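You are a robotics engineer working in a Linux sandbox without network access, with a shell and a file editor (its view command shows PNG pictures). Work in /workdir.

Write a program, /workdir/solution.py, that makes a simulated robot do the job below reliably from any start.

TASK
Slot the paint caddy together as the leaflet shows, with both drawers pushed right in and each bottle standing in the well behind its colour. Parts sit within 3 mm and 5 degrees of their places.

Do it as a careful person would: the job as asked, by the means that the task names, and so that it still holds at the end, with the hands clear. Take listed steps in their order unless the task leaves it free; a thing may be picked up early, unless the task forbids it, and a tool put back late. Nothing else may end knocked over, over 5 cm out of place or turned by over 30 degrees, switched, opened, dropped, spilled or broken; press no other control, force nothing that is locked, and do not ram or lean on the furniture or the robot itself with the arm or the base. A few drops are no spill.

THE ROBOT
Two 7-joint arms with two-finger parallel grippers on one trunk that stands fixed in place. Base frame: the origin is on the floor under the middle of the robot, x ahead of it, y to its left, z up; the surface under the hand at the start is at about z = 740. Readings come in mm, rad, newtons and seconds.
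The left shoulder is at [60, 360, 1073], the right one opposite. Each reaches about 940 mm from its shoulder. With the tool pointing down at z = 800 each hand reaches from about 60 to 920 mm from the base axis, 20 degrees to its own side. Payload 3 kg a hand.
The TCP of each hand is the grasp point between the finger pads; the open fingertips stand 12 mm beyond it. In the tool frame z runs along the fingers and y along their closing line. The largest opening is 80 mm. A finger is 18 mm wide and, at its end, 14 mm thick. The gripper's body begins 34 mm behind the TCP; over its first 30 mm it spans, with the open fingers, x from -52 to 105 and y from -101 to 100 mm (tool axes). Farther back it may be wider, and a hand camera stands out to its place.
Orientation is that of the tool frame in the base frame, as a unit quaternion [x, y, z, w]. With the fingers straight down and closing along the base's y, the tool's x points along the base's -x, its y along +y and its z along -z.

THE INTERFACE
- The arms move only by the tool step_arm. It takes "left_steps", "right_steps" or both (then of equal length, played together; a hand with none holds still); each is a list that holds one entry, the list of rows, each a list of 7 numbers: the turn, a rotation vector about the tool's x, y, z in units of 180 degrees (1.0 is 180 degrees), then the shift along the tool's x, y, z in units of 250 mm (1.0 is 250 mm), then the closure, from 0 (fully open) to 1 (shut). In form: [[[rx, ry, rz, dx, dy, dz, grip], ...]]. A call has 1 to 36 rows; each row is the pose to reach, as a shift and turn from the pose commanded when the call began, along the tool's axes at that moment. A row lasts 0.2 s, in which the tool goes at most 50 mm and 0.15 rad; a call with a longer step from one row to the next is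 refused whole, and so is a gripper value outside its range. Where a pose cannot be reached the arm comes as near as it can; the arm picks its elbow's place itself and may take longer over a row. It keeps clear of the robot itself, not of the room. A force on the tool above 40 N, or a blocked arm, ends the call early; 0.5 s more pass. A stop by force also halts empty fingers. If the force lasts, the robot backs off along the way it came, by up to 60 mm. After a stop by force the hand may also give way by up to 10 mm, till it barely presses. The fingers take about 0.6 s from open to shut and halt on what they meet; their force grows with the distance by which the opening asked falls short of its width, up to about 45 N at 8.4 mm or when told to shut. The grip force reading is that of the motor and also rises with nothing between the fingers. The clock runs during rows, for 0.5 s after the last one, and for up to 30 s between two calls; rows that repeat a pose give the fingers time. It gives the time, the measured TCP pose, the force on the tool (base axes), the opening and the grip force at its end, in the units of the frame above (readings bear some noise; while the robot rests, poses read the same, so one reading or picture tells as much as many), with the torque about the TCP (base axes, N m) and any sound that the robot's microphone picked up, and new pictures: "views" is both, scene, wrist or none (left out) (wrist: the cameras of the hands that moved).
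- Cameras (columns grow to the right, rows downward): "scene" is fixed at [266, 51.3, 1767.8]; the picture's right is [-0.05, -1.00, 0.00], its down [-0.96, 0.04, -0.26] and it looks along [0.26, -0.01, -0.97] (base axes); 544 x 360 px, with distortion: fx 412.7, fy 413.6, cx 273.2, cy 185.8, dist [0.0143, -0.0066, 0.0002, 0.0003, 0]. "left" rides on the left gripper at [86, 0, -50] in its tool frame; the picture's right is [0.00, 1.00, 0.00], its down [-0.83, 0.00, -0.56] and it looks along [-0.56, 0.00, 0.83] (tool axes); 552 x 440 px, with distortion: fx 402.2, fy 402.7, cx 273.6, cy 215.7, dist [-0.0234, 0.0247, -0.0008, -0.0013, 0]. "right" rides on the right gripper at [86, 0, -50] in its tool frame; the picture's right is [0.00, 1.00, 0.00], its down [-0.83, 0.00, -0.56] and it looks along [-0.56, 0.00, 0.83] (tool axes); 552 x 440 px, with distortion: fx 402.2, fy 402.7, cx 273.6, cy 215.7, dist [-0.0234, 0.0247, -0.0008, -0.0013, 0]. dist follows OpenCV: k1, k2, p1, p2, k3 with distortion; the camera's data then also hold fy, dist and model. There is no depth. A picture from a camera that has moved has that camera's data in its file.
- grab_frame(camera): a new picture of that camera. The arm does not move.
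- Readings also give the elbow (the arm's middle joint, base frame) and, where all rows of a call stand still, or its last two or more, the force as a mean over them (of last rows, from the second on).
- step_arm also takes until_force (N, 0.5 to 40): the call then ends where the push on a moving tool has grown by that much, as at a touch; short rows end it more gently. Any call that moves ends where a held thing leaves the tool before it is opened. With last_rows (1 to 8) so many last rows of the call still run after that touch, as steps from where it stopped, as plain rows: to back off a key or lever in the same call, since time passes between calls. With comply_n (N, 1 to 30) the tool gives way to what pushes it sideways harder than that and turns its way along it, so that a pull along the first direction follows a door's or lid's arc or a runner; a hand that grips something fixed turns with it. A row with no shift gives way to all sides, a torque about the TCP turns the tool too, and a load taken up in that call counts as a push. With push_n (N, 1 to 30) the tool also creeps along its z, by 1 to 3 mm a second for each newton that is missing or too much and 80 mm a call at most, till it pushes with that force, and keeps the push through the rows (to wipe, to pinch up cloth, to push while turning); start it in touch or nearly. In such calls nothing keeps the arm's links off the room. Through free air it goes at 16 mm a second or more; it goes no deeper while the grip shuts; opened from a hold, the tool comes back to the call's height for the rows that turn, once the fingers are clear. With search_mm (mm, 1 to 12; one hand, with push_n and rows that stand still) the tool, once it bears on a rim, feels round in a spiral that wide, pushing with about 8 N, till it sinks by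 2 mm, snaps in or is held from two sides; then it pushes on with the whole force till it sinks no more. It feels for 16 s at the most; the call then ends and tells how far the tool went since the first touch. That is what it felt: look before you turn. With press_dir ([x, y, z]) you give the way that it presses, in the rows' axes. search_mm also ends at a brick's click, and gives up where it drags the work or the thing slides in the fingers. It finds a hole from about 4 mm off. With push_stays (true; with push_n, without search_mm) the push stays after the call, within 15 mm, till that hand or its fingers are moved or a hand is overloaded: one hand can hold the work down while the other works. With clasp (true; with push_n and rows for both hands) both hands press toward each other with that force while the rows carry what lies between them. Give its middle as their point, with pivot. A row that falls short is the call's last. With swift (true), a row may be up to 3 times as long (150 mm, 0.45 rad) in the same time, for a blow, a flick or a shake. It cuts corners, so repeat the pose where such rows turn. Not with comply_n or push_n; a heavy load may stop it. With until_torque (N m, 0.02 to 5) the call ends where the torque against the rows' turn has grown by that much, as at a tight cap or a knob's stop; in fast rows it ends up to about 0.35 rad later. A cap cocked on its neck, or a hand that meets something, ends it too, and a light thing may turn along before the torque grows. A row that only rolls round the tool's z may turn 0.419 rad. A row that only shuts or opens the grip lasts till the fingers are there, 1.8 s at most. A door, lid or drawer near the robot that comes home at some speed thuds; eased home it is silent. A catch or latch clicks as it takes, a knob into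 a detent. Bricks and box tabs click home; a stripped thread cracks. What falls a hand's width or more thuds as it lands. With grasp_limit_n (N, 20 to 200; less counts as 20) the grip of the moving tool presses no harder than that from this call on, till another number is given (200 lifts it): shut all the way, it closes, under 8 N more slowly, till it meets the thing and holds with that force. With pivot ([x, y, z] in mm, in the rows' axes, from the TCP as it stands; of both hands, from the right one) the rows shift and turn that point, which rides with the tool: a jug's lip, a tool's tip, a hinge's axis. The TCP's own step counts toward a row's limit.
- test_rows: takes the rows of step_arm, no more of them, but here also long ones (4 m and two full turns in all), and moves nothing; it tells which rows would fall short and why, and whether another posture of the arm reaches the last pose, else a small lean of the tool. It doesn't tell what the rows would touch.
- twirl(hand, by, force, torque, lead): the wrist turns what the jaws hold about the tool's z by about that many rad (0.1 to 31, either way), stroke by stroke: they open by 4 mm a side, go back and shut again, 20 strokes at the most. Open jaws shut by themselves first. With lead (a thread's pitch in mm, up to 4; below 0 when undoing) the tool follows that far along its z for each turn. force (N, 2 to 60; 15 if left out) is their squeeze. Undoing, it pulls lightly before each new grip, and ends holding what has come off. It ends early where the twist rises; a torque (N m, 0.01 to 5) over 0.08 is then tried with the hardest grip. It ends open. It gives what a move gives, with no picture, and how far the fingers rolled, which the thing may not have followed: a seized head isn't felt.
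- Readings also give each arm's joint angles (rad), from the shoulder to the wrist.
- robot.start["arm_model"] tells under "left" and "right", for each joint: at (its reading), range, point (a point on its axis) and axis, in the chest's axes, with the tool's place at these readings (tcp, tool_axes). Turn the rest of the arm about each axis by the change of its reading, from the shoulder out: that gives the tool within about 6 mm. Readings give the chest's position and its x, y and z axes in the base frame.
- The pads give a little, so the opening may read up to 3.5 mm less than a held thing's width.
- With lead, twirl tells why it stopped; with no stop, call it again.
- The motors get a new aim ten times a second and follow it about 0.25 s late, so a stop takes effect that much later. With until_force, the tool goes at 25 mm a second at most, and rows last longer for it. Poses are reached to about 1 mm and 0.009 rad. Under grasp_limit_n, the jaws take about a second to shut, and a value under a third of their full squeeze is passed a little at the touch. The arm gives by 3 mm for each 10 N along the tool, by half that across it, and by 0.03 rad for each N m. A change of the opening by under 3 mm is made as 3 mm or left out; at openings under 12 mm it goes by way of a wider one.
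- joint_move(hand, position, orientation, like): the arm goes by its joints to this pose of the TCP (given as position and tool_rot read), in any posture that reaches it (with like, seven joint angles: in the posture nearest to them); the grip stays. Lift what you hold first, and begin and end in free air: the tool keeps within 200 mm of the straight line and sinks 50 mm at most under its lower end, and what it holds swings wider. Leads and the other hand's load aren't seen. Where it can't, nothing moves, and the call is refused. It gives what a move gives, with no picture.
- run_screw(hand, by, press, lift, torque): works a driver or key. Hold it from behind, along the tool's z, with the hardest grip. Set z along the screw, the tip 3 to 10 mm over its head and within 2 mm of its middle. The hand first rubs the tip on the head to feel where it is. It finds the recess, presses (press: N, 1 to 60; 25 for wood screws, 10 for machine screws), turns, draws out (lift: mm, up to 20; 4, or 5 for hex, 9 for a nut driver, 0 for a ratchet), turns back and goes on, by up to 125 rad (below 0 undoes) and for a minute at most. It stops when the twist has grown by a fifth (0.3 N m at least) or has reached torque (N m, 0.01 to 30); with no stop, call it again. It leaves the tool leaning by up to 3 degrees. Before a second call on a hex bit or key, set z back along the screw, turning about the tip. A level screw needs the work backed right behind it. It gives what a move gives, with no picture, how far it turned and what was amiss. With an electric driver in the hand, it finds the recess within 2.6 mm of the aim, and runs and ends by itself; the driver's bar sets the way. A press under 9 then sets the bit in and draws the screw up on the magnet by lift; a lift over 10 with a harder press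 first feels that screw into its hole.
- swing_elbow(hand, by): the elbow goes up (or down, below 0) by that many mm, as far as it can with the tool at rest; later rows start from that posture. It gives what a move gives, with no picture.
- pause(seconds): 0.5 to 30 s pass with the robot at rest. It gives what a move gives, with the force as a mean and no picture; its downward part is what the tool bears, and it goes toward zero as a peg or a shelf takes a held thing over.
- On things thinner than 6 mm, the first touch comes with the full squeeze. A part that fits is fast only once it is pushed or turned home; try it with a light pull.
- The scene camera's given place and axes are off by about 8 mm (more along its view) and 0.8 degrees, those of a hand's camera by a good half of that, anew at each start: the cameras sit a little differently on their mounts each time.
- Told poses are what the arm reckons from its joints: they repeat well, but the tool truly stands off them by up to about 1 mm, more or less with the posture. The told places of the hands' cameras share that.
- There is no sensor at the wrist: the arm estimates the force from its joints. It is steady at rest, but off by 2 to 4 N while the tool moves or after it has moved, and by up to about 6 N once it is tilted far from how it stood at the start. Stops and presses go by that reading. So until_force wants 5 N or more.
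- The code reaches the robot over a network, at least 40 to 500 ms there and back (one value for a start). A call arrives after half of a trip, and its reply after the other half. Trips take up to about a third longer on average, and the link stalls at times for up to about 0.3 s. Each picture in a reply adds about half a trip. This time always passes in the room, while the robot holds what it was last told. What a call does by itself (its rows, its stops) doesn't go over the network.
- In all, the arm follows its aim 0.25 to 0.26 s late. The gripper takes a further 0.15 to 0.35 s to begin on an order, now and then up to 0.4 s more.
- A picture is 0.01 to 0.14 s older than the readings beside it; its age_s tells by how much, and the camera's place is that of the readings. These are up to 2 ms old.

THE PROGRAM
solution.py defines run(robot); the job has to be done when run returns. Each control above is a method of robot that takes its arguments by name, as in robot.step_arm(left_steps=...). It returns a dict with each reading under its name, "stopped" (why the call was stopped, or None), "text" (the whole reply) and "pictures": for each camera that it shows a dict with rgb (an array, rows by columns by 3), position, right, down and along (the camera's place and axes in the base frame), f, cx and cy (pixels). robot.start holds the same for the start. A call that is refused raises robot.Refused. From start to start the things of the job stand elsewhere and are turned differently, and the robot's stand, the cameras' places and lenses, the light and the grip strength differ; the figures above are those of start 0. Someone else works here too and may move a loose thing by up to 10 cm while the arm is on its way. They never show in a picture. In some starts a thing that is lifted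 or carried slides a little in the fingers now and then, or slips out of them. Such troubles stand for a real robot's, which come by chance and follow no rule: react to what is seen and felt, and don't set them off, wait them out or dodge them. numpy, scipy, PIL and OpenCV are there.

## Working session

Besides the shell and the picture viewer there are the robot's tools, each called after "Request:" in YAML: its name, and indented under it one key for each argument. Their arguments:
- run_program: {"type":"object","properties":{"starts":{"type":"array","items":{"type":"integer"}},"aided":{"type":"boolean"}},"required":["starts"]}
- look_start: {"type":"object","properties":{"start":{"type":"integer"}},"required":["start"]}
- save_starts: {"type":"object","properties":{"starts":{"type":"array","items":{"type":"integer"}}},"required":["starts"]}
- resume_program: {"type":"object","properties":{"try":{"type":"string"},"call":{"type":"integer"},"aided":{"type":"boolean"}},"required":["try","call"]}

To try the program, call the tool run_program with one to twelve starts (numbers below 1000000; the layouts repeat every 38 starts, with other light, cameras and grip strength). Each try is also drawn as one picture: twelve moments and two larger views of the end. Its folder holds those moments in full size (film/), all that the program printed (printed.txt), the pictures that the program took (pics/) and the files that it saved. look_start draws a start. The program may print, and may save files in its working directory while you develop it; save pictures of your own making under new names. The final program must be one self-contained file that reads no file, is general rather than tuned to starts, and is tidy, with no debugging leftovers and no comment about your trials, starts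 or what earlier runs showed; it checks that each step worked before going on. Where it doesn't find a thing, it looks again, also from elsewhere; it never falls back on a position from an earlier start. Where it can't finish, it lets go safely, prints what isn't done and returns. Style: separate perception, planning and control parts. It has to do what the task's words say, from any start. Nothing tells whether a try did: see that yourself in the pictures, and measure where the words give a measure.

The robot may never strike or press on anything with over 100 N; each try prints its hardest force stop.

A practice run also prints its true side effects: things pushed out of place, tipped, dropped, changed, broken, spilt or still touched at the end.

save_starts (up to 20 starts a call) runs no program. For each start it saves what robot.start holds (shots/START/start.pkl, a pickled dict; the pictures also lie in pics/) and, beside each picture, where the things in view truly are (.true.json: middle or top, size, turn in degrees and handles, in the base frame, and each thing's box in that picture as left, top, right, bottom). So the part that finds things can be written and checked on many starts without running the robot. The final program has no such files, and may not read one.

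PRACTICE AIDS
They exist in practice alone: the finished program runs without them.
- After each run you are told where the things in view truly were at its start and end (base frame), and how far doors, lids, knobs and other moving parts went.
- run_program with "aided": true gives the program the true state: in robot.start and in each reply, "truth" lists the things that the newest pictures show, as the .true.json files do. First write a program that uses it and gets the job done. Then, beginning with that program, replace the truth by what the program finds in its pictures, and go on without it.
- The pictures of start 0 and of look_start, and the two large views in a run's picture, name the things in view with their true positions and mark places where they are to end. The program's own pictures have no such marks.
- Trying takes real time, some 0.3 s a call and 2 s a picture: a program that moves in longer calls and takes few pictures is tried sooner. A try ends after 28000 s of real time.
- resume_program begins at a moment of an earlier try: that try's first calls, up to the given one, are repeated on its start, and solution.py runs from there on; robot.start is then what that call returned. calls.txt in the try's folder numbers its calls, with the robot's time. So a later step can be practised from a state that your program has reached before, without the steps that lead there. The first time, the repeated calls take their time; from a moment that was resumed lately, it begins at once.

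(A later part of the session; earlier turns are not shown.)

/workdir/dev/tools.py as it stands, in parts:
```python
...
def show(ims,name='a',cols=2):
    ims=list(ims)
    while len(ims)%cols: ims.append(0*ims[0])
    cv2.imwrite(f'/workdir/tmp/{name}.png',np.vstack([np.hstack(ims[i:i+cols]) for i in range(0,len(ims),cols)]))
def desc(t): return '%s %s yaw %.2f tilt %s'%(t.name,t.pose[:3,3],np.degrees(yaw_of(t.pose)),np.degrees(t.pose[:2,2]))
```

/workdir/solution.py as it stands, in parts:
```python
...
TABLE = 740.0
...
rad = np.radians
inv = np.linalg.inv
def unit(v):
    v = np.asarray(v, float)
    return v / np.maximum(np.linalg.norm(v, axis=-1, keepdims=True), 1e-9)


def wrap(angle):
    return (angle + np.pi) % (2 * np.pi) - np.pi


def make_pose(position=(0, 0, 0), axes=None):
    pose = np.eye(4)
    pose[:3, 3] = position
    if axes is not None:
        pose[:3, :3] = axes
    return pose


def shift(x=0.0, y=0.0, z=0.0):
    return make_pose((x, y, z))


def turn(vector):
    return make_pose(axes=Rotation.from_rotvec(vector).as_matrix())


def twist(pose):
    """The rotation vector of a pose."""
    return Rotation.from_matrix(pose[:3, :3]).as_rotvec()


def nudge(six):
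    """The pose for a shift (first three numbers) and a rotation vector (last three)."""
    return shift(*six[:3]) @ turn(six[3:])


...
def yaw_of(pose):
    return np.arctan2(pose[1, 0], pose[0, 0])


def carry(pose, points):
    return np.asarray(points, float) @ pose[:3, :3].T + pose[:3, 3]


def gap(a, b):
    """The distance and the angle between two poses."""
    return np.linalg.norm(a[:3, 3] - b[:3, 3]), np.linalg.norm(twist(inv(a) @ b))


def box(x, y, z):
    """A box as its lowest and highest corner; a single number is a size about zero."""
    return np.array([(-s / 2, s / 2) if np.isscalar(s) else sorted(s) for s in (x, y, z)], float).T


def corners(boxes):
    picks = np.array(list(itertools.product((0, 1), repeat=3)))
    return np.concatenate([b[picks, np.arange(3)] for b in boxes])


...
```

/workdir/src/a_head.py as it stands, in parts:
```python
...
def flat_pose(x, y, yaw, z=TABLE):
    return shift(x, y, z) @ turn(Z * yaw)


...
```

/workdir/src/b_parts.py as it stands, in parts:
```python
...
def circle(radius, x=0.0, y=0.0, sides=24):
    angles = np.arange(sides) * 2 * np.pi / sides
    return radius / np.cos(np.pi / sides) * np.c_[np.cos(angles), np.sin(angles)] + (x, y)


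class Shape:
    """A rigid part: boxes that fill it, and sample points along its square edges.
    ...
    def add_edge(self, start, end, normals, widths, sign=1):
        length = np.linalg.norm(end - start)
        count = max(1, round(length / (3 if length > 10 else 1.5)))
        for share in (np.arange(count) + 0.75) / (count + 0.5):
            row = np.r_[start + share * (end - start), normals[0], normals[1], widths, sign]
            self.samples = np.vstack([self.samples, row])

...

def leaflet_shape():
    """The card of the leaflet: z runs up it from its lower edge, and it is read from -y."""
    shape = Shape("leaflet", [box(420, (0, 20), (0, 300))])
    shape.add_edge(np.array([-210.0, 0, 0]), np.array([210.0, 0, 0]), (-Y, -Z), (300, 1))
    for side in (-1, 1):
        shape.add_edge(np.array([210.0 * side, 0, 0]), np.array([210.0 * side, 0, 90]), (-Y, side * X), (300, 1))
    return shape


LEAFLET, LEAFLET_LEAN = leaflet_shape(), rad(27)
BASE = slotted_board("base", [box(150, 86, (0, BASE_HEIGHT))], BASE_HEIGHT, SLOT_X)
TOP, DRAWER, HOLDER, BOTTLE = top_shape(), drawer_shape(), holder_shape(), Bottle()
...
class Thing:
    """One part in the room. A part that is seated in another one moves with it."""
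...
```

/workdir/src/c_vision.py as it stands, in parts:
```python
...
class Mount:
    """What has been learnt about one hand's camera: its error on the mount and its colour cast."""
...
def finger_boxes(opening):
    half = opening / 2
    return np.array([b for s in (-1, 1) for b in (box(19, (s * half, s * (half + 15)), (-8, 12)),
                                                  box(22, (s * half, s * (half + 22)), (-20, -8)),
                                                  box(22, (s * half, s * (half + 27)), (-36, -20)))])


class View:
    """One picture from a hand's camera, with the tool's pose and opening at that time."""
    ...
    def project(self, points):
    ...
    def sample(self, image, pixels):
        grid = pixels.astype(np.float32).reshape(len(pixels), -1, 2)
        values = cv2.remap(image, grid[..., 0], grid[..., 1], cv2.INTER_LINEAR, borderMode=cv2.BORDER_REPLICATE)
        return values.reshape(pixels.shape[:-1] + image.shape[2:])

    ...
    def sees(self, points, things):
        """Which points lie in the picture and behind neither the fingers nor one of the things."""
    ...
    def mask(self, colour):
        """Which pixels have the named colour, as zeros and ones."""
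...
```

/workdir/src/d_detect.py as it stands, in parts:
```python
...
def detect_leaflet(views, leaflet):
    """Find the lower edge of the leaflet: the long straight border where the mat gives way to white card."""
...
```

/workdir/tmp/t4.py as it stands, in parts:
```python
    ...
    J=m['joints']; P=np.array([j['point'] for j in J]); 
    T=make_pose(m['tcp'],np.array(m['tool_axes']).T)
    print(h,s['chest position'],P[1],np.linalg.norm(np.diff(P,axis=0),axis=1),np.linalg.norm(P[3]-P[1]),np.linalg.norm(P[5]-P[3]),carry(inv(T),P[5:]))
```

Request:
run_program:
  starts: [0]

```text
start 0: the program ran to its end; ended at 139 s after 87 calls; force stops 0; side effects: none; picture: runs/008_start0/film.png
truly, at the start (base frame, mm): slotted caddy base middle [506.0, 57.0, 748.0], turned -8.0 degrees; short upright panel middle [533.0, 224.0, 778.0], turned -55.0 degrees; short upright panel middle [567.0, 248.0, 778.0], turned -55.0 degrees; short upright panel middle [602.0, 272.0, 778.0], turned -55.0 degrees; long back panel middle [636.0, 296.0, 778.0], turned -55.0 degrees; caddy top middle [711.0, -199.0, 751.0], turned -86.0 degrees; small caddy drawer middle [451.0, -110.0, 761.0], turned 26.0 degrees; small caddy drawer middle [578.0, -227.0, 761.0], turned -92.0 degrees; sealed red wash middle [664.0, 25.0, 779.0], turned -91.0 degrees; sealed green wash middle [718.0, -76.0, 779.0], turned 150.0 degrees; sealed blue wash middle [622.0, -53.0, 779.0], turned -6.0 degrees; panel holder middle [585.0, 260.0, 748.0], turned -55.0 degrees; pink mould half middle [580.0, 510.0, 749.0], turned -97.0 degrees; clamp bar middle [680.0, 475.0, 745.0], turned -87.0 degrees
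truly, at the end (base frame, mm): slotted caddy base middle [506.0, 57.0, 748.0], turned -8.0 degrees; short upright panel middle [533.0, 224.0, 778.0], turned -55.0 degrees; short upright panel middle [567.0, 248.0, 778.0], turned -55.0 degrees; short upright panel middle [602.0, 272.0, 778.0], turned -55.0 degrees; long back panel middle [636.0, 296.0, 778.0], turned -55.0 degrees; caddy top middle [711.0, -199.0, 751.0], turned -86.0 degrees; small caddy drawer middle [451.0, -110.0, 761.0], turned 26.0 degrees; small caddy drawer middle [578.0, -227.0, 761.0], turned -92.0 degrees; sealed red wash middle [664.0, 25.0, 779.0], turned -91.0 degrees; sealed green wash middle [718.0, -76.0, 779.0], turned 150.0 degrees; sealed blue wash middle [622.0, -53.0, 779.0], turned -6.0 degrees; panel holder middle [585.0, 260.0, 748.0], turned -55.0 degrees; clamp bar middle [680.0, 475.0, 745.0], turned -87.0 degrees; paint caddy leaflet middle [895.0, 25.0, 873.0], turned -86.0 degrees; pink mould half middle [580.0, 510.0, 749.0], turned -97.0 degrees; sealed casting stone tub middle [950.0, 355.0, 813.0], turned -98.0 degrees
truly, parts that move: brown box left side turns from 90 (shut) to 0 (open) degrees: -0 at the start, -0 to -0 on the way, -0 at the end
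in [-0.2 -0.1  0. ] [-0.11 -0.11  0.23]
  again [ 1.  -0.3 -0.1] [ 0.46 -0.11 -0.34]
  again [-0.5 -0.2 -0.3] [-0.11 -0.11  0.23]
  down [-0.3 -0.1  0.3] [-0.11 -0.11  0.23] | [-0.3 -0.1  0.1] [-0.11 -0.11  0.23] | [-0.5  0.1 -0.2] [-0.11 -0.11  0.23] | 
(560, -60, 880) vertical 
  first [ 0.1  0.8 -0. ] [-0.23  0.23 -0.11]
  again [ 0.3 -0.3 -0.2] [ 0.34 -0.34 -0.11]
  again [-0.2 -0.6  0.6] [-0.23  0.34 -0.11]
  again [-0.1  0.9  0.3] [0.23 0.11 0.46]
  down [0.1 0.6 0.1] [0.23 0.11 0.46] | [ 0.1  0.7 -0. ] [0.23 0.11 0.46] | [0.1 0.6 0.1] [0.23 0.11 0.46] | 
(560, -60, 880) diag 
  first [-0.3 -0.4  0.1] [-0.11 -0.23  0.11]
  again [ 0.4  0.2 -0.9] [-0.23  0.23 -0.46]
  again [-0.7 -0.5  0.2] [-0.   -0.23  0.23]
  again [0.3 0.9 0.4] [ 0.    0.11 -0.11]
  down [0.6 0.6 0.4] [ 0.    0.11 -0.23] | [0.6 0.8 0.5] [ 0.    0.11 -0.11] | [ 0.6  0.9 -0.1] [ 0.    0.23 -0.11] | 
(560, -60, 880) wiggle 
  first [-0.6 -0.2  0.6] [ 0.11 -0.34 -0.23]
  again [ 0.5 -0.6 -0.4] [0.23 0.   0.34]
  again [-0.3  0.6  0.7] [-0.34  0.34 -0.  ]
  again [ 0.1 -0.7 -0.5] [ 0.23 -0.23  0.23]
  down [ 0.  -0.6 -0.3] [ 0.23 -0.11  0.23] | [-0.2 -0.4 -0.8] [ 0.23 -0.11  0.23] | [-0.2 -0.7 -0.3] [ 0.23 -0.11  0.23] | 
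(650, 200, 880) plain 
  first [ 1.9  0.  -0.7] [-0.1   0.05 -0.31]
  again [-0.1  0.   0.6] [-0.1   0.05  0.31]
  again [-0.1  0.2 -0.5] [-0.1   0.05 -0.31]
  again [0.1 0.1 0.7] [ 0.46 -0.09  0.2 ]
  down [-0.2  0.  -0.3] [0.41 0.06 0.2 ] | [-0.1  0.   0.5] [0.41 0.06 0.2 ] | [0.2 0.  0.5] [0.41 0.06 0.2 ] | 
(650, 200, 880) vertical 
  first [-0.  -0.  -0.4] [-0.2  -0.16 -0.05]
  again [-0.3  0.1 -0.1] [-0.2  -0.16 -0.05]
  again [ 0.2 -0.1 -0.1] [ 0.4   0.32 -0.05]
  again [-0.6  0.2  0.2] [-0.2  -0.16 -0.05]
  down [-0.5 -0.4  0.6] [-0.1  -0.21 -0.05] | [-0.2 -0.   0.3] [-0.1  -0.21 -0.05] | [-0.1 -0.  -0.1] [-0.2  -0.16 -0.05] | 
(650, 200, 880) diag 
  first [ 0.2 -0.3  0.6] [-0.1   0.05  0.1 ]
  again [-0.5  0.1 -0.5] [ 0.2   0.16 -0.05]
  again [ 0.4 -0.1 -0. ] [ 0.16 -0.2  -0.16]
  again [-0.7  0.1 -0.1] [-0.46  0.09 -0.05]
  down [-0.   0.   0.4] [-0.46  0.09 -0.05] | [-0.3  0.1  0.2] [-0.46  0.09 -0.05] | [-0.2 -0.1 -0.2] [-0.46  0.09 -0.05] | 
(650, 200, 880) wiggle 
  first [-0.4  0.   0.2] [ 0.52 -0.24 -0.05]
  again [0.8 0.4 0.5] [-0.37  0.3   0.2 ]
  again [-0.6 -0.7  0.1] [ 0.01 -0.26  0.2 ]
  again [ 0.3  0.2 -0.7] [ 0.    0.   -0.05]
  down [0.4 0.2 0. ] [-0.05 -0.1  -0.05] | [0.5 0.4 0.4] [-0.05 -0.1  -0.05] | [0.6 0.3 0.1] [-0.05 -0.1  -0.05] |
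```

```bash
cd /workdir && head -32 runs/008_start0/printed.txt; head -c 600 runs/008_start0/calls.txt
```

```text
wrap [-0.2 -0.2  0.1] [-0.08  0.22  0.13]
(450, 0, 880) plain 
  first [ 0.9 -0.1  0.4] [-0.24 -0.08  0.16]
  again [-0.2 -0.1  0.3] [ 0.24 -0.08 -0.32]
  again [-0.2  0.3 -0.7] [-0.32 -0.16  0.16]
  again [-0.1 -0.1  0.5] [ 0.24 -0.08  0.16]
  down [-0.  -0.   0.4] [ 0.24 -0.08  0.16] | [-0.2  0.2  0.8] [ 0.24 -0.08  0.16] | [-0.   0.2 -0.3] [ 0.24 -0.08  0.16] | 
(450, 0, 880) vertical 
  first [ 0.5 -0.4  1. ] [-0.08  0.08 -0.16]
  again [-0.4  0.5 -0.2] [-0.08  0.08 -0.  ]
  again [ 0.1 -0.7 -0.5] [-0.08  0.08 -0.16]
  again [0.2 0.5 0.4] [ 0.32  0.   -0.16]
  down [0.4 0.4 0.4] [ 0.24 -0.08 -0.16] | [0.1 0.4 0. ] [ 0.32  0.   -0.16] | [-0.1  0.6  0.2] [ 0.32  0.   -0.16] | 
(450, 0, 880) diag 
  first [ 0.3 -0.4  0.1] [0.   0.   0.16]
  again [ 0.3 -0.1  0.3] [-0.08  0.08  0.16]
  again [-0.2 -0.   0.1] [-0.32 -0.    0.16]
  again [-0.  -0.1 -0.6] [ 0.16 -0.   -0.32]
  down [-0.3 -0.3 -0.4] [ 0.16 -0.   -0.32] | [-0.  -0.1 -0.3] [ 0.16 -0.   -0.32] | [ 0.2 -0.1 -0.1] [ 0.16 -0.   -0.32] | 
(450, 0, 880) wiggle 
  first [ 0.   0.3 -0.2] [ 0.08 -0.08 -0.16]
  again [-0.5 -0.3 -0.1] [ 0.08 -0.24  0.32]
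  again [0.7 0.2 0.2] [-0.08 -0.08 -0.  ]
  again [-0.3  0.1 -0.3] [-0.08 -0.08  0.16]
  down [-0.3 -0.1 -0.2] [0.   0.   0.16] | [-0.4  0.1  0.1] [-0.08 -0.08  0.16] | [-0.1  0.2  0.1] [-0.08 -0.08  0.16] | 
(560, -60, 880) plain 
  first [-0.8 -0.2 -0.9] [-0.11  0.46 -0.23]
  again [-0.2 -0.1  0. ] [-0.11 -0.11  0.23]
  again [ 1.  -0.3 -0.1] [ 0.46 -0.11 -0.34]
  again [-0.5 -0.2 -0.3] [-0.11 -0.11  0.23]
  down [-0.3 -0.1  0.3] [-0.11 -0.11  0.23] | [-0.3 -0.1  0.1] [-0.11 -0.11  0.23] | [-0.5  0.1 -0.2] [-0.11 -0.11  0.23] | 
(560, -60, 880) vertical 
1 2.2 s step_arm
2 4.9 s step_arm
3 11.5 s step_arm
4 14.4 s step_arm
5 15.5 s step_arm
6 16.4 s step_arm
7 17.4 s step_arm
8 18.5 s step_arm
9 19.7 s step_arm
10 20.9 s step_arm
11 23.8 s step_arm
12 25.2 s step_arm
13 26.5 s step_arm
14 27.9 s step_arm
15 28.8 s step_arm
16 30.0 s step_arm
17 30.9 s step_arm
18 33.1 s step_arm
19 34.9 s step_arm
20 36.6 s step_arm
21 38.4 s step_arm
22 39.3 s step_arm
23 40.3 s step_arm
24 41.2 s step_arm
25 43.4 s step_arm
26 45.6 s step_arm
27 47.7 s step_arm
28 49.9 s step_arm
29 50.9 s step_arm
30 51.8 s step_arm
31 52.8 s step_arm
32 56.7 s step_arm
33 
```

```bash
cd /workdir && cat > src/f_plan.py <<'EOF'
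# ======================================================================================
# Planning
# ======================================================================================

DOWN = turn(Y * np.pi)
CAMERA_AXIS = unit((-0.56, 0, 0.83))
OPEN = 80.0
FAST, STEADY, GENTLE = (45.0, 0.14), (25.0, 0.1), (10.0, 0.05)  # mm and rad per row
TRAVEL_LEVEL = TABLE + 90
BLOCKED = 6.0  # the cost of having to move a loose part out of the way


def tool_pose(point, yaw, pitch=0.0):
    """Fingers down with the camera facing yaw; with pitch they lean the way that it faces."""
    return shift(*point) @ turn(Z * yaw) @ turn(-Y * pitch) @ DOWN


def view_pose(point, distance, yaw, pitch):
    """The tool's pose at which its camera looks at a point from this far."""
    axes = tool_pose((0, 0, 0), yaw, pitch)
    return shift(*(point - carry(axes, CAMERA_PLACE + distance * CAMERA_AXIS))) @ axes


def swing_and_yaw(pose):
    """A tool's attitude as a lean from the vertical (a rotation vector) and a turn about the vertical."""
    swing = unit(np.cross(-Z, pose[:3, 2])) * np.arccos(np.clip(-pose[2, 2], -1, 1))
    return swing, yaw_of(turn(-swing) @ pose @ DOWN)


def hand_boxes(opening):
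    body = [box(46, 204, (-66, -34)), box(66, 204, (-100, -66)), box((-52, -23), 36, (-78, -42))]
    camera = [box((72, 108), 32, (-78, -44)), box((23, 100), 32, (-110, -70))]
    wrist = [box(96, 96, (-155, -100)), box(260, 260, (-290, -155))]
    return np.concatenate([finger_boxes(opening), body, camera, wrist])


def separation(poses, boxes, things):
    """For each pose and thing, how far at least the boxes at that pose stay from the thing."""
    middles, halves = boxes.mean(1), (boxes[:, 1] - boxes[:, 0]) / 2
    result = np.zeros((len(poses), len(things)))
    for k, thing in enumerate(things):
        theirs = thing.shape.boxes
        their_halves = (theirs[:, 1] - theirs[:, 0]) / 2
        relative = inv(thing.pose) @ poses
        axes = relative[:, :3, :3]
        apart = (middles @ axes.swapaxes(1, 2) + relative[:, None, :3, 3])[:, :, None] - theirs.mean(1)
        on_their_axes = np.abs(apart) - their_halves - (halves @ np.abs(axes).swapaxes(1, 2))[:, :, None]
        on_own_axes = np.abs(apart @ axes[:, None]) - halves[:, None] - (their_halves @ np.abs(axes))[:, None]
        result[:, k] = np.maximum(on_their_axes, on_own_axes).max(3).min((1, 2))
    return result


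def lowest(poses, boxes):
    """The height of the lowest corner of the boxes at each pose."""
    return (poses[..., 2, :3] @ corners(boxes).T).min(-1) + poses[..., 2, 3]


class Reach:
    """What one arm can reach, worked out from its build with the elbow up."""

    def __init__(self, model, chest):
        points = np.array(model["point"])
        wrist = (points[5] - model["tcp"]) @ np.transpose(model["tool_axes"])
        self.shoulder = carry(chest, points[1])
        self.side = np.sign(self.shoulder[1])
        self.upper, self.lower = np.linalg.norm(points[[3, 5]] - points[[1, 3]], axis=1)
        self.crank = np.arccos(abs(unit(points[5] - points[3]) @ model["axis"][4]))
        self.offset, self.length = np.hypot(*wrist[:2]), -wrist[2]
        self.roll_middle, self.roll_span = np.mean(model["range"][6]), np.ptp(model["range"][6]) / 2

    def azimuth(self, point):
        return np.arctan2(point[1] - self.shoulder[1], point[0] - self.shoulder[0])

    def posture(self, poses):
        """For each pose: how far the arm is stretched (1 is straight), the wrist's bend and its roll."""
        axis = poses[:, :3, 2]
        flange = poses[:, :3, 3] - self.length * axis - self.shoulder
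        forearm = unit(flange * (1, 1, 0))
        for _ in range(3):
            back = unit(axis * (forearm * axis).sum(1, keepdims=True) - forearm)
            wrist = flange + self.offset * back
            span, outward = np.linalg.norm(wrist, axis=1, keepdims=True), unit(wrist)
            cosine = (span ** 2 + self.lower ** 2 - self.upper ** 2) / (2 * span * self.lower)
            dip = np.arccos(np.clip(cosine, -1, 1)) + self.crank
            forearm = np.cos(dip) * outward + np.sin(dip) * unit(outward * outward[:, 2:] - Z)
        roll = np.arctan2((back * poses[:, :3, 1]).sum(1), (back * poses[:, :3, 0]).sum(1))
        bend = np.arccos(np.clip((forearm * axis).sum(1), -1, 1))
        return span[:, 0] / (self.upper + self.lower), bend, wrap(roll - self.roll_middle)

    def strain(self, poses):
        """A cost for each pose: 0 where it is easy to reach, infinite where it is out of reach."""
        stretch, bend, roll = self.posture(poses)
        shares = np.array([(stretch - 0.9) / 0.092, (0.6 - stretch) / 0.17, (rad(40) - bend) / rad(25),
                           (np.abs(roll) - self.roll_span + rad(50)) / rad(38), (-self.side * poses[:, 1, 3] - 100) / 160])
        return np.where(shares.max(0) > 1, np.inf, 2 * (np.maximum(shares, 0) ** 3).sum(0))

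    def line(self, start, end, pace=FAST):
        """Poses along the straight way to the end, turning the way that the wrist can."""
        (swing, yaw), (end_swing, end_yaw) = swing_and_yaw(start), swing_and_yaw(end)
        rolls = self.posture(np.array([start, end]))[2]
        likely = self.azimuth(end[:3, 3]) - self.azimuth(start[:3, 3]) + rolls[1] - rolls[0]
        spin, way = likely + wrap(end_yaw - yaw - likely), (end - start)[:3, 3]
        count = int(max(np.linalg.norm(way) / pace[0], (abs(spin) + np.linalg.norm(end_swing - swing)) / pace[1])) + 1
        return [shift(*start[:3, 3] + s * way) @ turn(swing + s * (end_swing - swing)) @ tool_pose((0, 0, 0), yaw + s * spin)
                for s in np.arange(1, count + 1) / count]


def plan_travel(reach, start, end, boxes, obstacles):
    """Waypoints from start to end: up, across above all that stands on the table, and down."""
    def raised(pose, level):
        return shift(z=max(0.0, level - lowest(pose, boxes))) @ pose

    def drawn_in(pose, by):
        return shift(*by * unit((reach.shoulder - pose[:3, 3]) * (1, 1, 0))) @ pose

    options = []
    for rise, inward in sorted(itertools.product((0, 25, 50, 85, 130, 200), (0, 80, 160)), key=sum):
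        a, b = raised(start, TRAVEL_LEVEL + rise), raised(end, TRAVEL_LEVEL + rise)
        way = [a, drawn_in(a, inward), drawn_in(b, inward), b] if inward else [a, b]
        poses = np.array([a] + [p for leg in zip(way, way[1:]) for p in reach.line(*leg, (15, 0.1))])
        room = np.minimum(separation(poses, boxes, obstacles).min(1, initial=99), lowest(poses, boxes) - TRAVEL_LEVEL + 25)
        unreachable = np.isinf(reach.strain(poses[1:])).mean()
        options.append((min(room.min(), 15) - 30 * unreachable, way + [end]))
        if options[-1][0] >= 15:
            break
    return max(options, key=lambda option: option[0])[1]


def plan_view(arm, world, point, distance, yaw, pitch):
    """A free, reachable pose that is as like the wanted view of the point as can be, and its cost."""
    changes = np.array(list(itertools.product((0, 50, 100, 170), rad(np.arange(-90, 91, 15)), rad((-15, 0, 15)))))
    poses = np.array([view_pose(point, distance + d, yaw + y, pitch + p) for d, y, p in changes])
    boxes = arm.boxes()
    free = (separation(poses, boxes, world.obstacles()).min(1, initial=99) > 25) & (lowest(poses, boxes) > TRAVEL_LEVEL + 10)
    costs = np.where(free, np.abs(changes) @ (0.01, 1.5, 2.0) + arm.reach.strain(poses), np.inf)
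    return poses[costs.argmin()], costs.min()
EOF
cat > src/g_control.py <<'EOF'
# ======================================================================================
# Control
# ======================================================================================

class Setback(Exception):
    """A step has not worked. The job takes stock and tries it again."""


class Arm:
    """One arm with its gripper and camera. A part that it holds is seated in its hand."""

    def __init__(self, robot, name, readings):
        self.robot, self.name, self.readings = robot, name, readings
        chest = make_pose(readings["chest position"], np.transpose(readings["chest axes"]))
        self.reach = Reach(readings["arm_model"][name], chest)
        self.mount = Mount()
        self.hand = Thing(name + " hand", None)
        self.read({})
        self.aim, self.asked_opening = self.pose, OPEN
        self.rest = tool_pose((400, 480 * self.reach.side, 1080), 0.0)

    def read(self, reply):
        self.readings.update(reply)
        axes = Rotation.from_quat(self.readings[self.name + "_tool_rot"]).as_matrix()
        self.hand.pose = make_pose(self.readings[self.name + "_position"], axes)

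    @property
    def pose(self):
        return self.hand.pose

    @property
    def opening(self):
        return self.readings[self.name + "_grip_width"]

    @property
    def held(self):
        return self.hand.children[0] if self.hand.children else None

    def boxes(self):
        """Boxes round the hand and what it holds, in the tool's axes."""
        loads = [carry(thing.local, thing.shape.corners) for thing in self.hand.children]
        return np.array([*hand_boxes(self.opening), *([load.min(0), load.max(0)] for load in loads)])

    def view_of(self, reply):
        return View(reply["pictures"][self.name], self.mount, self.pose, self.opening)

    def look(self):
        reply = self.robot.grab_frame(camera=self.name)
        self.read(reply)
        return self.view_of(reply)

    def follow(self, poses, **options):
        """Run through the poses, one to a row. Returns False if the robot stopped on the way."""
        for first in range(0, len(poses), 36):
            batch = poses[first:first + 36]
            steps = inv(self.aim) @ np.array(batch)
            rows = [[*map(float, (*twist(step) / np.pi, *step[:3, 3] / 250, 1 - self.asked_opening / OPEN))] for step in steps]
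            reply = self.robot.step_arm(**{self.name + "_steps": [rows]}, **options)
            self.read(reply)
            # The commanded pose is not told; it is reckoned from the rows and drawn toward the readings.
            error = inv(batch[-1]) @ self.pose
            astray = reply["stopped"] or np.linalg.norm(error[:3, 3]) > 3 or np.linalg.norm(twist(error)) > 0.025
            self.aim = self.pose if astray else batch[-1] @ nudge(0.2 * np.r_[error[:3, 3], twist(error)])
            if reply["stopped"]:
                return False
        return True

    def move(self, *waypoints, pace=FAST):
        """Move in straight lines through free air, with a halt at each corner."""
        poses, last = [], self.aim
        for waypoint in waypoints:
            if max(np.array(gap(last, waypoint)) / (0.1, 0.001)) > 1:
                poses += self.reach.line(last, waypoint, pace) + [waypoint]
                last = waypoint
        went = self.follow(poses)
        distance, angle = gap(self.pose, waypoints[-1])
        if not went or distance > 6 or angle > 0.06:
            raise Setback(f"the {self.name} hand did not get where it was sent")

    def feel(self, target, force=8.0):
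        """Move slowly toward the target till something resists. Returns whether it got there."""
        return self.follow(self.reach.line(self.aim, target, (4.0, 0.03)), until_force=force)

    def set_opening(self, opening):
        self.asked_opening = float(np.clip(opening, 0, OPEN))
        self.follow([self.aim] * 2)
EOF
cat > dev/e6.py <<'EOF'
import pickle
class W:
    def obstacles(s): return []
def run(robot):
    R=dict(robot.start); arms={h:Arm(robot,h,R) for h in ('left','right')}; out=[]
    def keep(a,v,tag): out.append((a.name,tag,v.rgb.astype(np.uint8),v.told,v.tool,v.opening,v.focal,v.centre,v.distortion))
    for a in arms.values(): keep(a,a.view_of(robot.start),'start')
    arms['left'].move(arms['left'].rest)
    for h,spots in (('right',((430,-320),(620,-320),(620,-50))),('left',((430,240),(620,240),(430,-30)))):
        a=arms[h]
        for x,y in spots:
            p=view_pose(np.array([x+135,y,TABLE]),415,0,rad(-15)); a.move(p); keep(a,a.look(),'survey')
            print(h,p[:3,3].round(),a.reach.posture(a.pose[None]),a.reach.roll_middle,R[h+'_joint angles'])
        tgt=[t for t in robot.grab_frame(camera='scene')['truth'] if 'base' in t['name']]
        c=np.array(tgt[0]['centre']) if tgt else np.array([600,0,740.])
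        for dy,pitch in ((-80,0),(0,-20),(0,15),(80,-10)):
            p,cost=plan_view(a,W(),c,300,a.reach.azimuth(c)+rad(dy),rad(pitch))
            if np.isfinite(cost):
                a.move(p); keep(a,a.look(),'cal'); print(h,cost,p[:3,3].round(),np.round(a.reach.posture(a.pose[None]),3).ravel(),R[h+'_joint angles'])
        a.move(a.rest)
    pickle.dump(out,open('views.pkl','wb'))
EOF
cat src/*.py dev/e6.py > solution.py
```

```text
(no output)
```

Request:
run_program:
  starts: [0,6,9]
  aided: true

```text
start 0: the program ran to its end; ended at 45 s after 33 calls; force stops 0; side effects: none; picture: runs/009_start0/film.png
truly, at the start (base frame, mm): slotted caddy base middle [506.0, 57.0, 748.0], turned -8.0 degrees; short upright panel middle [533.0, 224.0, 778.0], turned -55.0 degrees; short upright panel middle [567.0, 248.0, 778.0], turned -55.0 degrees; short upright panel middle [602.0, 272.0, 778.0], turned -55.0 degrees; long back panel middle [636.0, 296.0, 778.0], turned -55.0 degrees; caddy top middle [711.0, -199.0, 751.0], turned -86.0 degrees; small caddy drawer middle [451.0, -110.0, 761.0], turned 26.0 degrees; small caddy drawer middle [578.0, -227.0, 761.0], turned -92.0 degrees; sealed red wash middle [664.0, 25.0, 779.0], turned -91.0 degrees; sealed green wash middle [718.0, -76.0, 779.0], turned 150.0 degrees; sealed blue wash middle [622.0, -53.0, 779.0], turned -6.0 degrees; panel holder middle [585.0, 260.0, 748.0], turned -55.0 degrees; pink mould half middle [580.0, 510.0, 749.0], turned -97.0 degrees; clamp bar middle [680.0, 475.0, 745.0], turned -87.0 degrees
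truly, at the end (base frame, mm): slotted caddy base middle [506.0, 57.0, 748.0], turned -8.0 degrees; short upright panel middle [533.0, 224.0, 778.0], turned -55.0 degrees; short upright panel middle [567.0, 248.0, 778.0], turned -55.0 degrees; short upright panel middle [602.0, 272.0, 778.0], turned -55.0 degrees; long back panel middle [636.0, 296.0, 778.0], turned -55.0 degrees; caddy top middle [711.0, -199.0, 751.0], turned -86.0 degrees; small caddy drawer middle [451.0, -110.0, 761.0], turned 26.0 degrees; small caddy drawer middle [578.0, -227.0, 761.0], turned -92.0 degrees; sealed red wash middle [664.0, 25.0, 779.0], turned -91.0 degrees; sealed green wash middle [718.0, -76.0, 779.0], turned 150.0 degrees; sealed blue wash middle [622.0, -53.0, 779.0], turned -6.0 degrees; model barrel middle [475.0, -615.0, 752.0], turned -90.0 degrees; pink mould half middle [580.0, 510.0, 749.0], turned -97.0 degrees; figurine middle [565.0, -605.0, 753.0], turned -75.0 degrees; brown box left front ear middle [464.0, -715.0, 741.0], turned to -0.0 degrees (shut 90.0, open 0.0); model altar middle [655.0, -610.0, 750.0], turned -99.0 degrees
truly, parts that move: brown box left side turns from 90 (shut) to 0 (open) degrees: -0 at the start, -0 to -0 on the way, -0 at the end; brown box left front ear turns from 90 (shut) to 0 (open) degrees: -0 at the start, -0 to -0 on the way, -0 at the end
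right [ 500. -320. 1062.] (array([0.64155243]), array([1.32860883]), array([0.70743445])) -0.7854000000000001 [0.143, -0.152, -0.059, 2.227, 0.014, 1.326, 0.086]
right [ 690. -320. 1062.] (array([0.88454551]), array([1.52144143]), array([0.72430032])) -0.7854000000000001 [0.112, 0.442, -0.066, 1.443, 0.04, 1.52, 0.044]
right [ 690.  -50. 1062.] (array([0.96911184]), array([1.67840843]), array([0.3565904])) -0.7854000000000001 [0.391, 0.737, 0.061, 0.969, 0.068, 1.676, 0.443]
right 0.00011284380663889396 [441. 106. 947.] [ 0.722  0.836 -0.744] [0.806, 0.304, 0.084, 2.004, -0.033, 0.836, 1.553]
right 0.0 [499.  51. 963.] [0.834 1.373 0.788] [0.557, 0.485, 0.23, 1.642, -0.099, 1.375, 0.065]
right 0.5235987755982988 [446.   1. 947.] [0.623 0.753 0.785] [0.501, 0.119, 0.251, 2.272, -0.042, 0.754, 0.03]
right 0.005489890772891946 [531.  18. 958.] [0.736 0.907 2.083] [0.415, 0.325, 0.321, 1.955, -0.344, 0.932, -1.213]
left [ 500.  240. 1062.] (array([0.65632582]), array([1.32201957]), array([1.00806764])) -0.7854000000000001 [0.108, -0.113, 0.129, 2.185, 0.077, 1.325, 0.209]
left [ 690.  240. 1062.] (array([0.8950083]), array([1.53071455]), array([0.9558793])) -0.7854000000000001 [0.096, 0.473, 0.101, 1.396, 0.003, 1.532, 0.195]
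left [ 500.  -30. 1062.] (array([0.80692901]), array([1.36536758]), array([1.41281075])) -0.7854000000000001 [0.403, 0.258, 0.3, 1.738, 0.094, 1.358, 0.677]
left 0.0 [540. 132. 947.] [ 0.627  0.76  -0.769] [0.127, 0.127, 0.318, 2.264, -0.058, 0.761, -1.513]
left 0.0 [499.  62. 963.] [0.735 1.256 0.782] [0.349, 0.274, 0.264, 1.963, -0.065, 1.26, 0.049]
left 0.6912370591116833 [438. 103. 947.] [0.526 0.703 0.787] [0.326, -0.077, 0.274, 2.515, 0.03, 0.702, -0.019]
left 0.0033290396340866896 [474.  24. 958.] [0.64  0.832 2.07 ] [0.36, 0.124, 0.284, 2.232, 0.192, 0.826, 1.312]

start 6: the program ran to its end; ended at 44 s after 33 calls; force stops 0; side effects: none; picture: runs/009_start6/film.png
truly, at the start (base frame, mm): slotted caddy base middle [802.0, -62.0, 748.0], turned -179.0 degrees; short upright panel middle [705.0, 165.0, 778.0], turned -111.0 degrees; short upright panel middle [744.0, 150.0, 778.0], turned -111.0 degrees; short upright panel middle [784.0, 135.0, 778.0], turned -111.0 degrees; long back panel middle [823.0, 120.0, 778.0], turned -111.0 degrees; caddy top middle [880.0, -257.0, 751.0], turned -91.0 degrees; small caddy drawer middle [705.0, -202.0, 761.0], turned -90.0 degrees; small caddy drawer middle [750.0, -344.0, 761.0], turned 4.0 degrees; sealed red wash middle [663.0, -288.0, 779.0], turned 77.0 degrees; sealed green wash middle [902.0, 105.0, 779.0], turned -125.0 degrees; sealed blue wash middle [616.0, -119.0, 779.0], turned -163.0 degrees; panel holder middle [764.0, 143.0, 748.0], turned -111.0 degrees; pink mould half middle [730.0, 410.0, 749.0], turned -97.0 degrees; clamp bar middle [830.0, 375.0, 745.0], turned -87.0 degrees
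truly, at the end (base frame, mm): slotted caddy base middle [802.0, -62.0, 748.0], turned -179.0 degrees; short upright panel middle [705.0, 165.0, 778.0], turned -111.0 degrees; short upright panel middle [744.0, 150.0, 778.0], turned -111.0 degrees; short upright panel middle [784.0, 135.0, 778.0], turned -111.0 degrees; long back panel middle [823.0, 120.0, 778.0], turned -111.0 degrees; caddy top middle [880.0, -257.0, 751.0], turned -91.0 degrees; small caddy drawer middle [705.0, -202.0, 761.0], turned -90.0 degrees; small caddy drawer middle [750.0, -344.0, 761.0], turned 4.0 degrees; sealed red wash middle [663.0, -288.0, 779.0], turned 77.0 degrees; sealed green wash middle [902.0, 105.0, 779.0], turned -125.0 degrees; sealed blue wash middle [616.0, -119.0, 779.0], turned -163.0 degrees
right [ 500. -320. 1062.] (array([0.64091187]), array([1.3265106]), array([0.71463458])) -0.7854000000000001 [0.0, -0.152, 0.079, 2.225, 0.033, 1.328, 0.061]
right [ 690. -320. 1062.] (array([0.88425949]), array([1.52037649]), array([0.73184573])) -0.7854000000000001 [0.003, 0.442, 0.068, 1.442, -0.01, 1.522, 0.07]
right [ 690.  -50. 1062.] (array([0.96882182]), array([1.67389224]), array([0.36367132])) -0.7854000000000001 [0.326, 0.744, 0.175, 0.967, 0.0, 1.674, 0.469]
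right 0.7694391759388619 [742.  -6. 947.] [ 0.952  1.191 -0.444] [0.469, 0.855, 0.014, 1.093, -0.014, 1.194, 1.236]
right 0.630861157990864 [742. -86. 953.] [0.934 1.252 0.789] [0.258, 0.782, 0.185, 1.197, -0.133, 1.26, 0.061]
right 0.24739032012144158 [ 681. -111.  919.] [0.738 0.481 0.781] [0.202, 0.449, 0.183, 1.955, -0.159, 0.485, 0.112]
right 1.0449194799830703 [ 797. -161.  939.] [0.937 1.119 2.095] [-0.009, 0.857, 0.396, 1.182, -0.237, 1.131, -1.164]
left [ 500.  240. 1062.] (array([0.65616185]), array([1.32214752]), array([1.00712941])) -0.7854000000000001 [0.134, -0.113, 0.106, 2.187, 0.07, 1.323, 0.213]
left [ 690.  240. 1062.] (array([0.89594103]), array([1.53212693]), array([0.95326479])) -0.7854000000000001 [0.115, 0.476, 0.077, 1.393, 0.007, 1.532, 0.188]
left [ 500.  -30. 1062.] (array([0.80910635]), array([1.37004067]), array([1.40759847])) -0.7854000000000001 [0.422, 0.262, 0.279, 1.731, 0.103, 1.361, 0.668]
left 1.3361697571102482 [778.  66. 919.] [ 0.923  0.948 -0.405] [0.093, 0.857, 0.368, 1.269, -0.059, 0.927, -1.031]
left 2.285971247978268 [ 704.   -6. 1041.] [0.965 1.466 0.788] [0.431, 0.764, 0.154, 1.0, -0.106, 1.47, 0.044]
left 0.04105707246497427 [689.   2. 919.] [0.814 0.584 0.786] [0.387, 0.59, 0.145, 1.712, -0.136, 0.586, 0.084]
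left 1.8689334007528964 [704. -71. 939.] [0.939 1.069 1.508] [0.593, 0.831, 0.014, 1.173, -0.073, 1.07, 0.73]

start 9: the program ran to its end; ended at 45 s after 33 calls; force stops 0; side effects: none; picture: runs/009_start9/film.png
truly, at the start (base frame, mm): slotted caddy base middle [693.0, 59.0, 748.0], turned 88.0 degrees; short upright panel middle [626.0, 324.0, 778.0], turned -103.0 degrees; short upright panel middle [667.0, 314.0, 778.0], turned -103.0 degrees; short upright panel middle [708.0, 305.0, 778.0], turned -103.0 degrees; long back panel middle [749.0, 295.0, 778.0], turned -103.0 degrees; caddy top middle [767.0, -189.0, 751.0], turned -94.0 degrees; small caddy drawer middle [568.0, -93.0, 761.0], turned -76.0 degrees; small caddy drawer middle [628.0, -230.0, 761.0], turned -89.0 degrees; sealed red wash middle [778.0, 96.0, 779.0], turned -165.0 degrees; sealed green wash middle [702.0, 179.0, 779.0], turned 45.0 degrees; sealed blue wash middle [522.0, 48.0, 779.0], turned -77.0 degrees; panel holder middle [687.0, 309.0, 748.0], turned -103.0 degrees; pink mould half middle [630.0, 560.0, 749.0], turned -97.0 degrees; clamp bar middle [730.0, 525.0, 745.0], turned -87.0 degrees
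truly, at the end (base frame, mm): slotted caddy base middle [693.0, 59.0, 748.0], turned 88.0 degrees; short upright panel middle [626.0, 324.0, 778.0], turned -103.0 degrees; short upright panel middle [667.0, 314.0, 778.0], turned -103.0 degrees; short upright panel middle [708.0, 305.0, 778.0], turned -103.0 degrees; long back panel middle [749.0, 295.0, 778.0], turned -103.0 degrees; caddy top middle [767.0, -189.0, 751.0], turned -94.0 degrees; small caddy drawer middle [568.0, -93.0, 761.0], turned -76.0 degrees; small caddy drawer middle [628.0, -230.0, 761.0], turned -89.0 degrees; sealed red wash middle [778.0, 96.0, 779.0], turned -165.0 degrees; sealed green wash middle [702.0, 179.0, 779.0], turned 45.0 degrees; sealed blue wash middle [522.0, 48.0, 779.0], turned -77.0 degrees; model barrel middle [525.0, -565.0, 752.0], turned -90.0 degrees; brown box left front ear middle [514.0, -664.0, 741.0], turned to -0.0 degrees (shut 90.0, open 0.0); figurine middle [615.0, -555.0, 753.0], turned -75.0 degrees; brown box left side middle [601.0, -664.0, 741.0], turned to -0.0 degrees (shut 90.0, open 0.0); brown box inner wall middle [462.0, -765.0, 741.0], turned to -0.0 degrees (shut 90.0, open 0.0)
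truly, parts that move: brown box left front ear turns from 90 (shut) to 0 (open) degrees: -0 at the start, -0 to -0 on the way, -0 at the end; brown box left side turns from 90 (shut) to 0 (open) degrees: -0 at the start, -0 to -0 on the way, -0 at the end; brown box inner wall turns from 90 (shut) to 0 (open) degrees: -0 at the start, -0 to -0 on the way, -0 at the end
right [ 500. -320. 1062.] (array([0.64144215]), array([1.32784012]), array([0.71271847])) -0.7854000000000001 [0.072, -0.15, 0.009, 2.225, 0.021, 1.33, 0.072]
right [ 690. -320. 1062.] (array([0.88475595]), array([1.52410412]), array([0.73318458])) -0.7854000000000001 [0.058, 0.442, 0.0, 1.44, 0.012, 1.525, 0.052]
right [ 690.  -50. 1062.] (array([0.97001413]), array([1.68329689]), array([0.36532868])) -0.7854000000000001 [0.358, 0.744, 0.119, 0.96, 0.033, 1.682, 0.452]
right 0.048502204610901566 [637. 118. 947.] [ 0.927  1.132 -0.72 ] [0.698, 0.77, -0.009, 1.241, 0.005, 1.129, 1.501]
right 0.5235987755982988 [639.  24. 953.] [0.88  1.148 0.786] [0.421, 0.628, 0.211, 1.463, -0.131, 1.152, 0.073]
right 0.5235987755982988 [625.  14. 947.] [0.827 0.957 0.783] [0.401, 0.525, 0.215, 1.667, -0.131, 0.962, 0.08]
right 0.1816618114966228 [711.  17. 958.] [0.941 1.219 2.136] [0.356, 0.827, 0.332, 1.15, -0.44, 1.262, -1.243]
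left [ 500.  240. 1062.] (array([0.65793583]), array([1.3244806]), array([1.00956247])) -0.7854000000000001 [0.108, -0.112, 0.129, 2.183, 0.077, 1.325, 0.209]
left [ 690.  240. 1062.] (array([0.89690377]), array([1.53632309]), array([0.95602049])) -0.7854000000000001 [0.096, 0.478, 0.101, 1.389, 0.003, 1.536, 0.194]
left [ 500.  -30. 1062.] (array([0.80855785]), array([1.37025993]), array([1.41567314])) -0.7854000000000001 [0.405, 0.26, 0.3, 1.737, 0.093, 1.36, 0.677]
left 0.0 [715. 138. 947.] [ 0.847  0.986 -0.73 ] [0.04, 0.592, 0.351, 1.588, -0.23, 1.004, -1.384]
left 0.5235987755982988 [635.  87. 953.] [0.799 1.028 0.784] [0.293, 0.438, 0.171, 1.765, -0.08, 1.03, 0.051]
left 0.5235987755982988 [619.  94. 947.] [0.747 0.86  0.781] [0.281, 0.356, 0.175, 1.93, -0.075, 0.86, 0.049]
left 0.011942134685385391 [666.  21. 958.] [0.86  1.059 2.106] [0.447, 0.571, 0.031, 1.548, 0.182, 1.052, 1.33]
```

```bash
cd /workdir && cat >> dev/tools.py <<'EOF'

def load_views(run,mounts=None):
    mounts=mounts or {'left':Mount(),'right':Mount()}; out=[]
    for rec in pickle.load(open(f'/workdir/runs/{run}/views.pkl','rb')):
        h,tag,rgb,told,tool,opening,focal,centre,dist=rec[:9]
        if rgb.ndim==1: rgb=cv2.imdecode(rgb,1)
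        v=View.__new__(View); v.rgb=rgb.astype(np.float32); v.told,v.tool,v.opening,v.focal,v.centre,v.distortion=told,tool,opening,focal,centre,dist
        v.mount=mounts[h]; v.error=np.zeros(6); v.memo={}; v.hand=h; v.tag=tag; v.extra=rec[9:]; out.append(v)
    return out
def start_truth(i):
    tt={}
    for c in ('scene','left','right'):
        for t in json.load(open(f'/workdir/shots/{i%38}/pics/000_{c}.true.json'))['things']: tt[t['name'],tuple(t['centre'])]=t
    return list(tt.values())
EOF
cat > tmp/t5.py <<'EOF'
exec(open('/workdir/dev/tools.py').read())
ims=[]
for run in ('009_start0','009_start6','009_start9'):
    V=[v for v in load_views(run) if v.tag!='cal']
    xs,ys=np.arange(1150,150,-3.),np.arange(600,-600,-3.)
    G=np.dstack([*np.meshgrid(xs,ys,indexing='ij'),np.full((len(xs),len(ys)),TABLE)])
    bare=np.zeros(G.shape[:2]); pic=np.zeros(G.shape); best=np.full(G.shape[:2],1e9)
    for v in V:
        px=v.project(G); ok=v.sees(G.reshape(-1,3),[]).reshape(G.shape[:2])
        bare=np.maximum(bare,v.sample(v.mask('mat'),px)*ok)
        d=np.linalg.norm(G-v.eye,axis=2)+1e9*~ok; pic[d<best]=v.sample(v.rgb,px)[d<best]; best=np.minimum(best,d)
    ims+=[pic[...,::-1].astype(np.uint8),np.dstack([bare*255]*3).astype(np.uint8)]
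show(ims[::2]+ims[1::2],cols=3)
EOF
python3 tmp/t5.py
```

```text
(no output)
```

View /workdir/tmp/a.png

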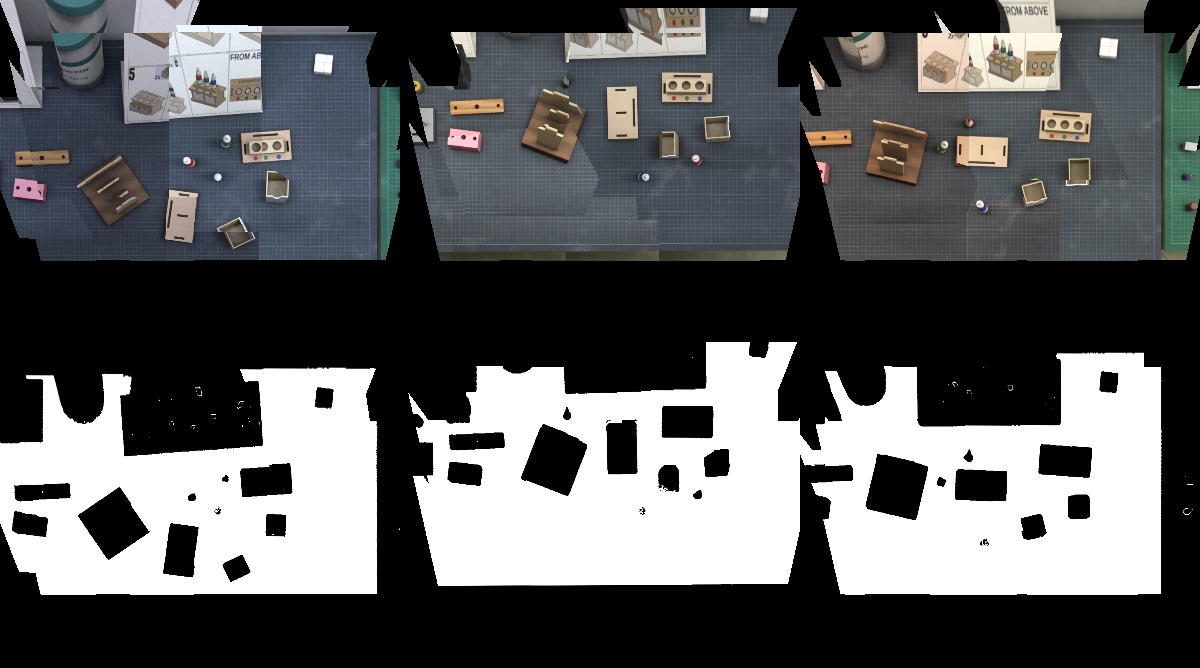

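```bash
cd /workdir && python3 - <<'EOF'
import re
p='src/b_parts.py'; s=open(p).read()
s=s.replace('''def leaflet_shape():
    """The card of the leaflet: z runs up it from its lower edge, and it is read from -y."""
    shape = Shape("leaflet", [box(420, (0, 20), (0, 300))])
    shape.add_edge(np.array([-210.0, 0, 0]), np.array([210.0, 0, 0]), (-Y, -Z), (300, 1))
    for side in (-1, 1):
        shape.add_edge(np.array([210.0 * side, 0, 0]), np.array([210.0 * side, 0, 90]), (-Y, side * X), (300, 1))
    return shape


LEAFLET, LEAFLET_LEAN = leaflet_shape(), rad(27)
''','''# The leaflet is kept clear of as a leaning wall: z runs up it from its lower edge, and it is read from -y.
LEAFLET, LEAFLET_LEAN = Shape("leaflet", [box(900, (-6, 200), (0, 300))]), rad(25)
''')
open(p,'w').write(s)
EOF
cat > tmp/t6.py <<'EOF'
exec(open('/workdir/dev/tools.py').read())
import collections
for i in range(0,38,4):
    print([(t['name'],t['centre'],t['size'],t['yaw'],t['tilt'],t['foot_top_z']) for t in start_truth(i) if 'caddy leaflet' in t['name']])
V=load_views('009_start0'); lf=Thing('l',LEAFLET); print(detect_leaflet(V,lf),desc(lf))
ims=[]
for v in (V[4],V[11]):
    im=cv2.resize(v.rgb.astype(np.uint8)[...,::-1],None,fx=1,fy=1).copy()
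    for lean,col in ((15,(255,0,0)),(25,(0,255,0)),(35,(0,0,255))):
        P=flat_pose(*lf.pose[:2,3],yaw_of(lf.pose))@turn(-X*rad(lean))
        for x in (-210,210):
            for u in v.project(carry(P,[(x,0,z) for z in range(0,300,8)])): cv2.circle(im,tuple(np.round(u).astype(int)),1,col,-1)
    ims.append(im[::-1,::-1])
show(ims)
EOF
python3 tmp/t6.py
```

```text
[]
[]
[]
[]
[]
[]
[('paint caddy leaflet', [953.0, -59.0, 873.0], [420.0, 193.0, 265.0], -90.0, 0, [740.0, 1005.0])]
[]
[]
[]
True l [799.11  21.   740.  ] yaw -84.84 tilt [24.12  2.18]
```

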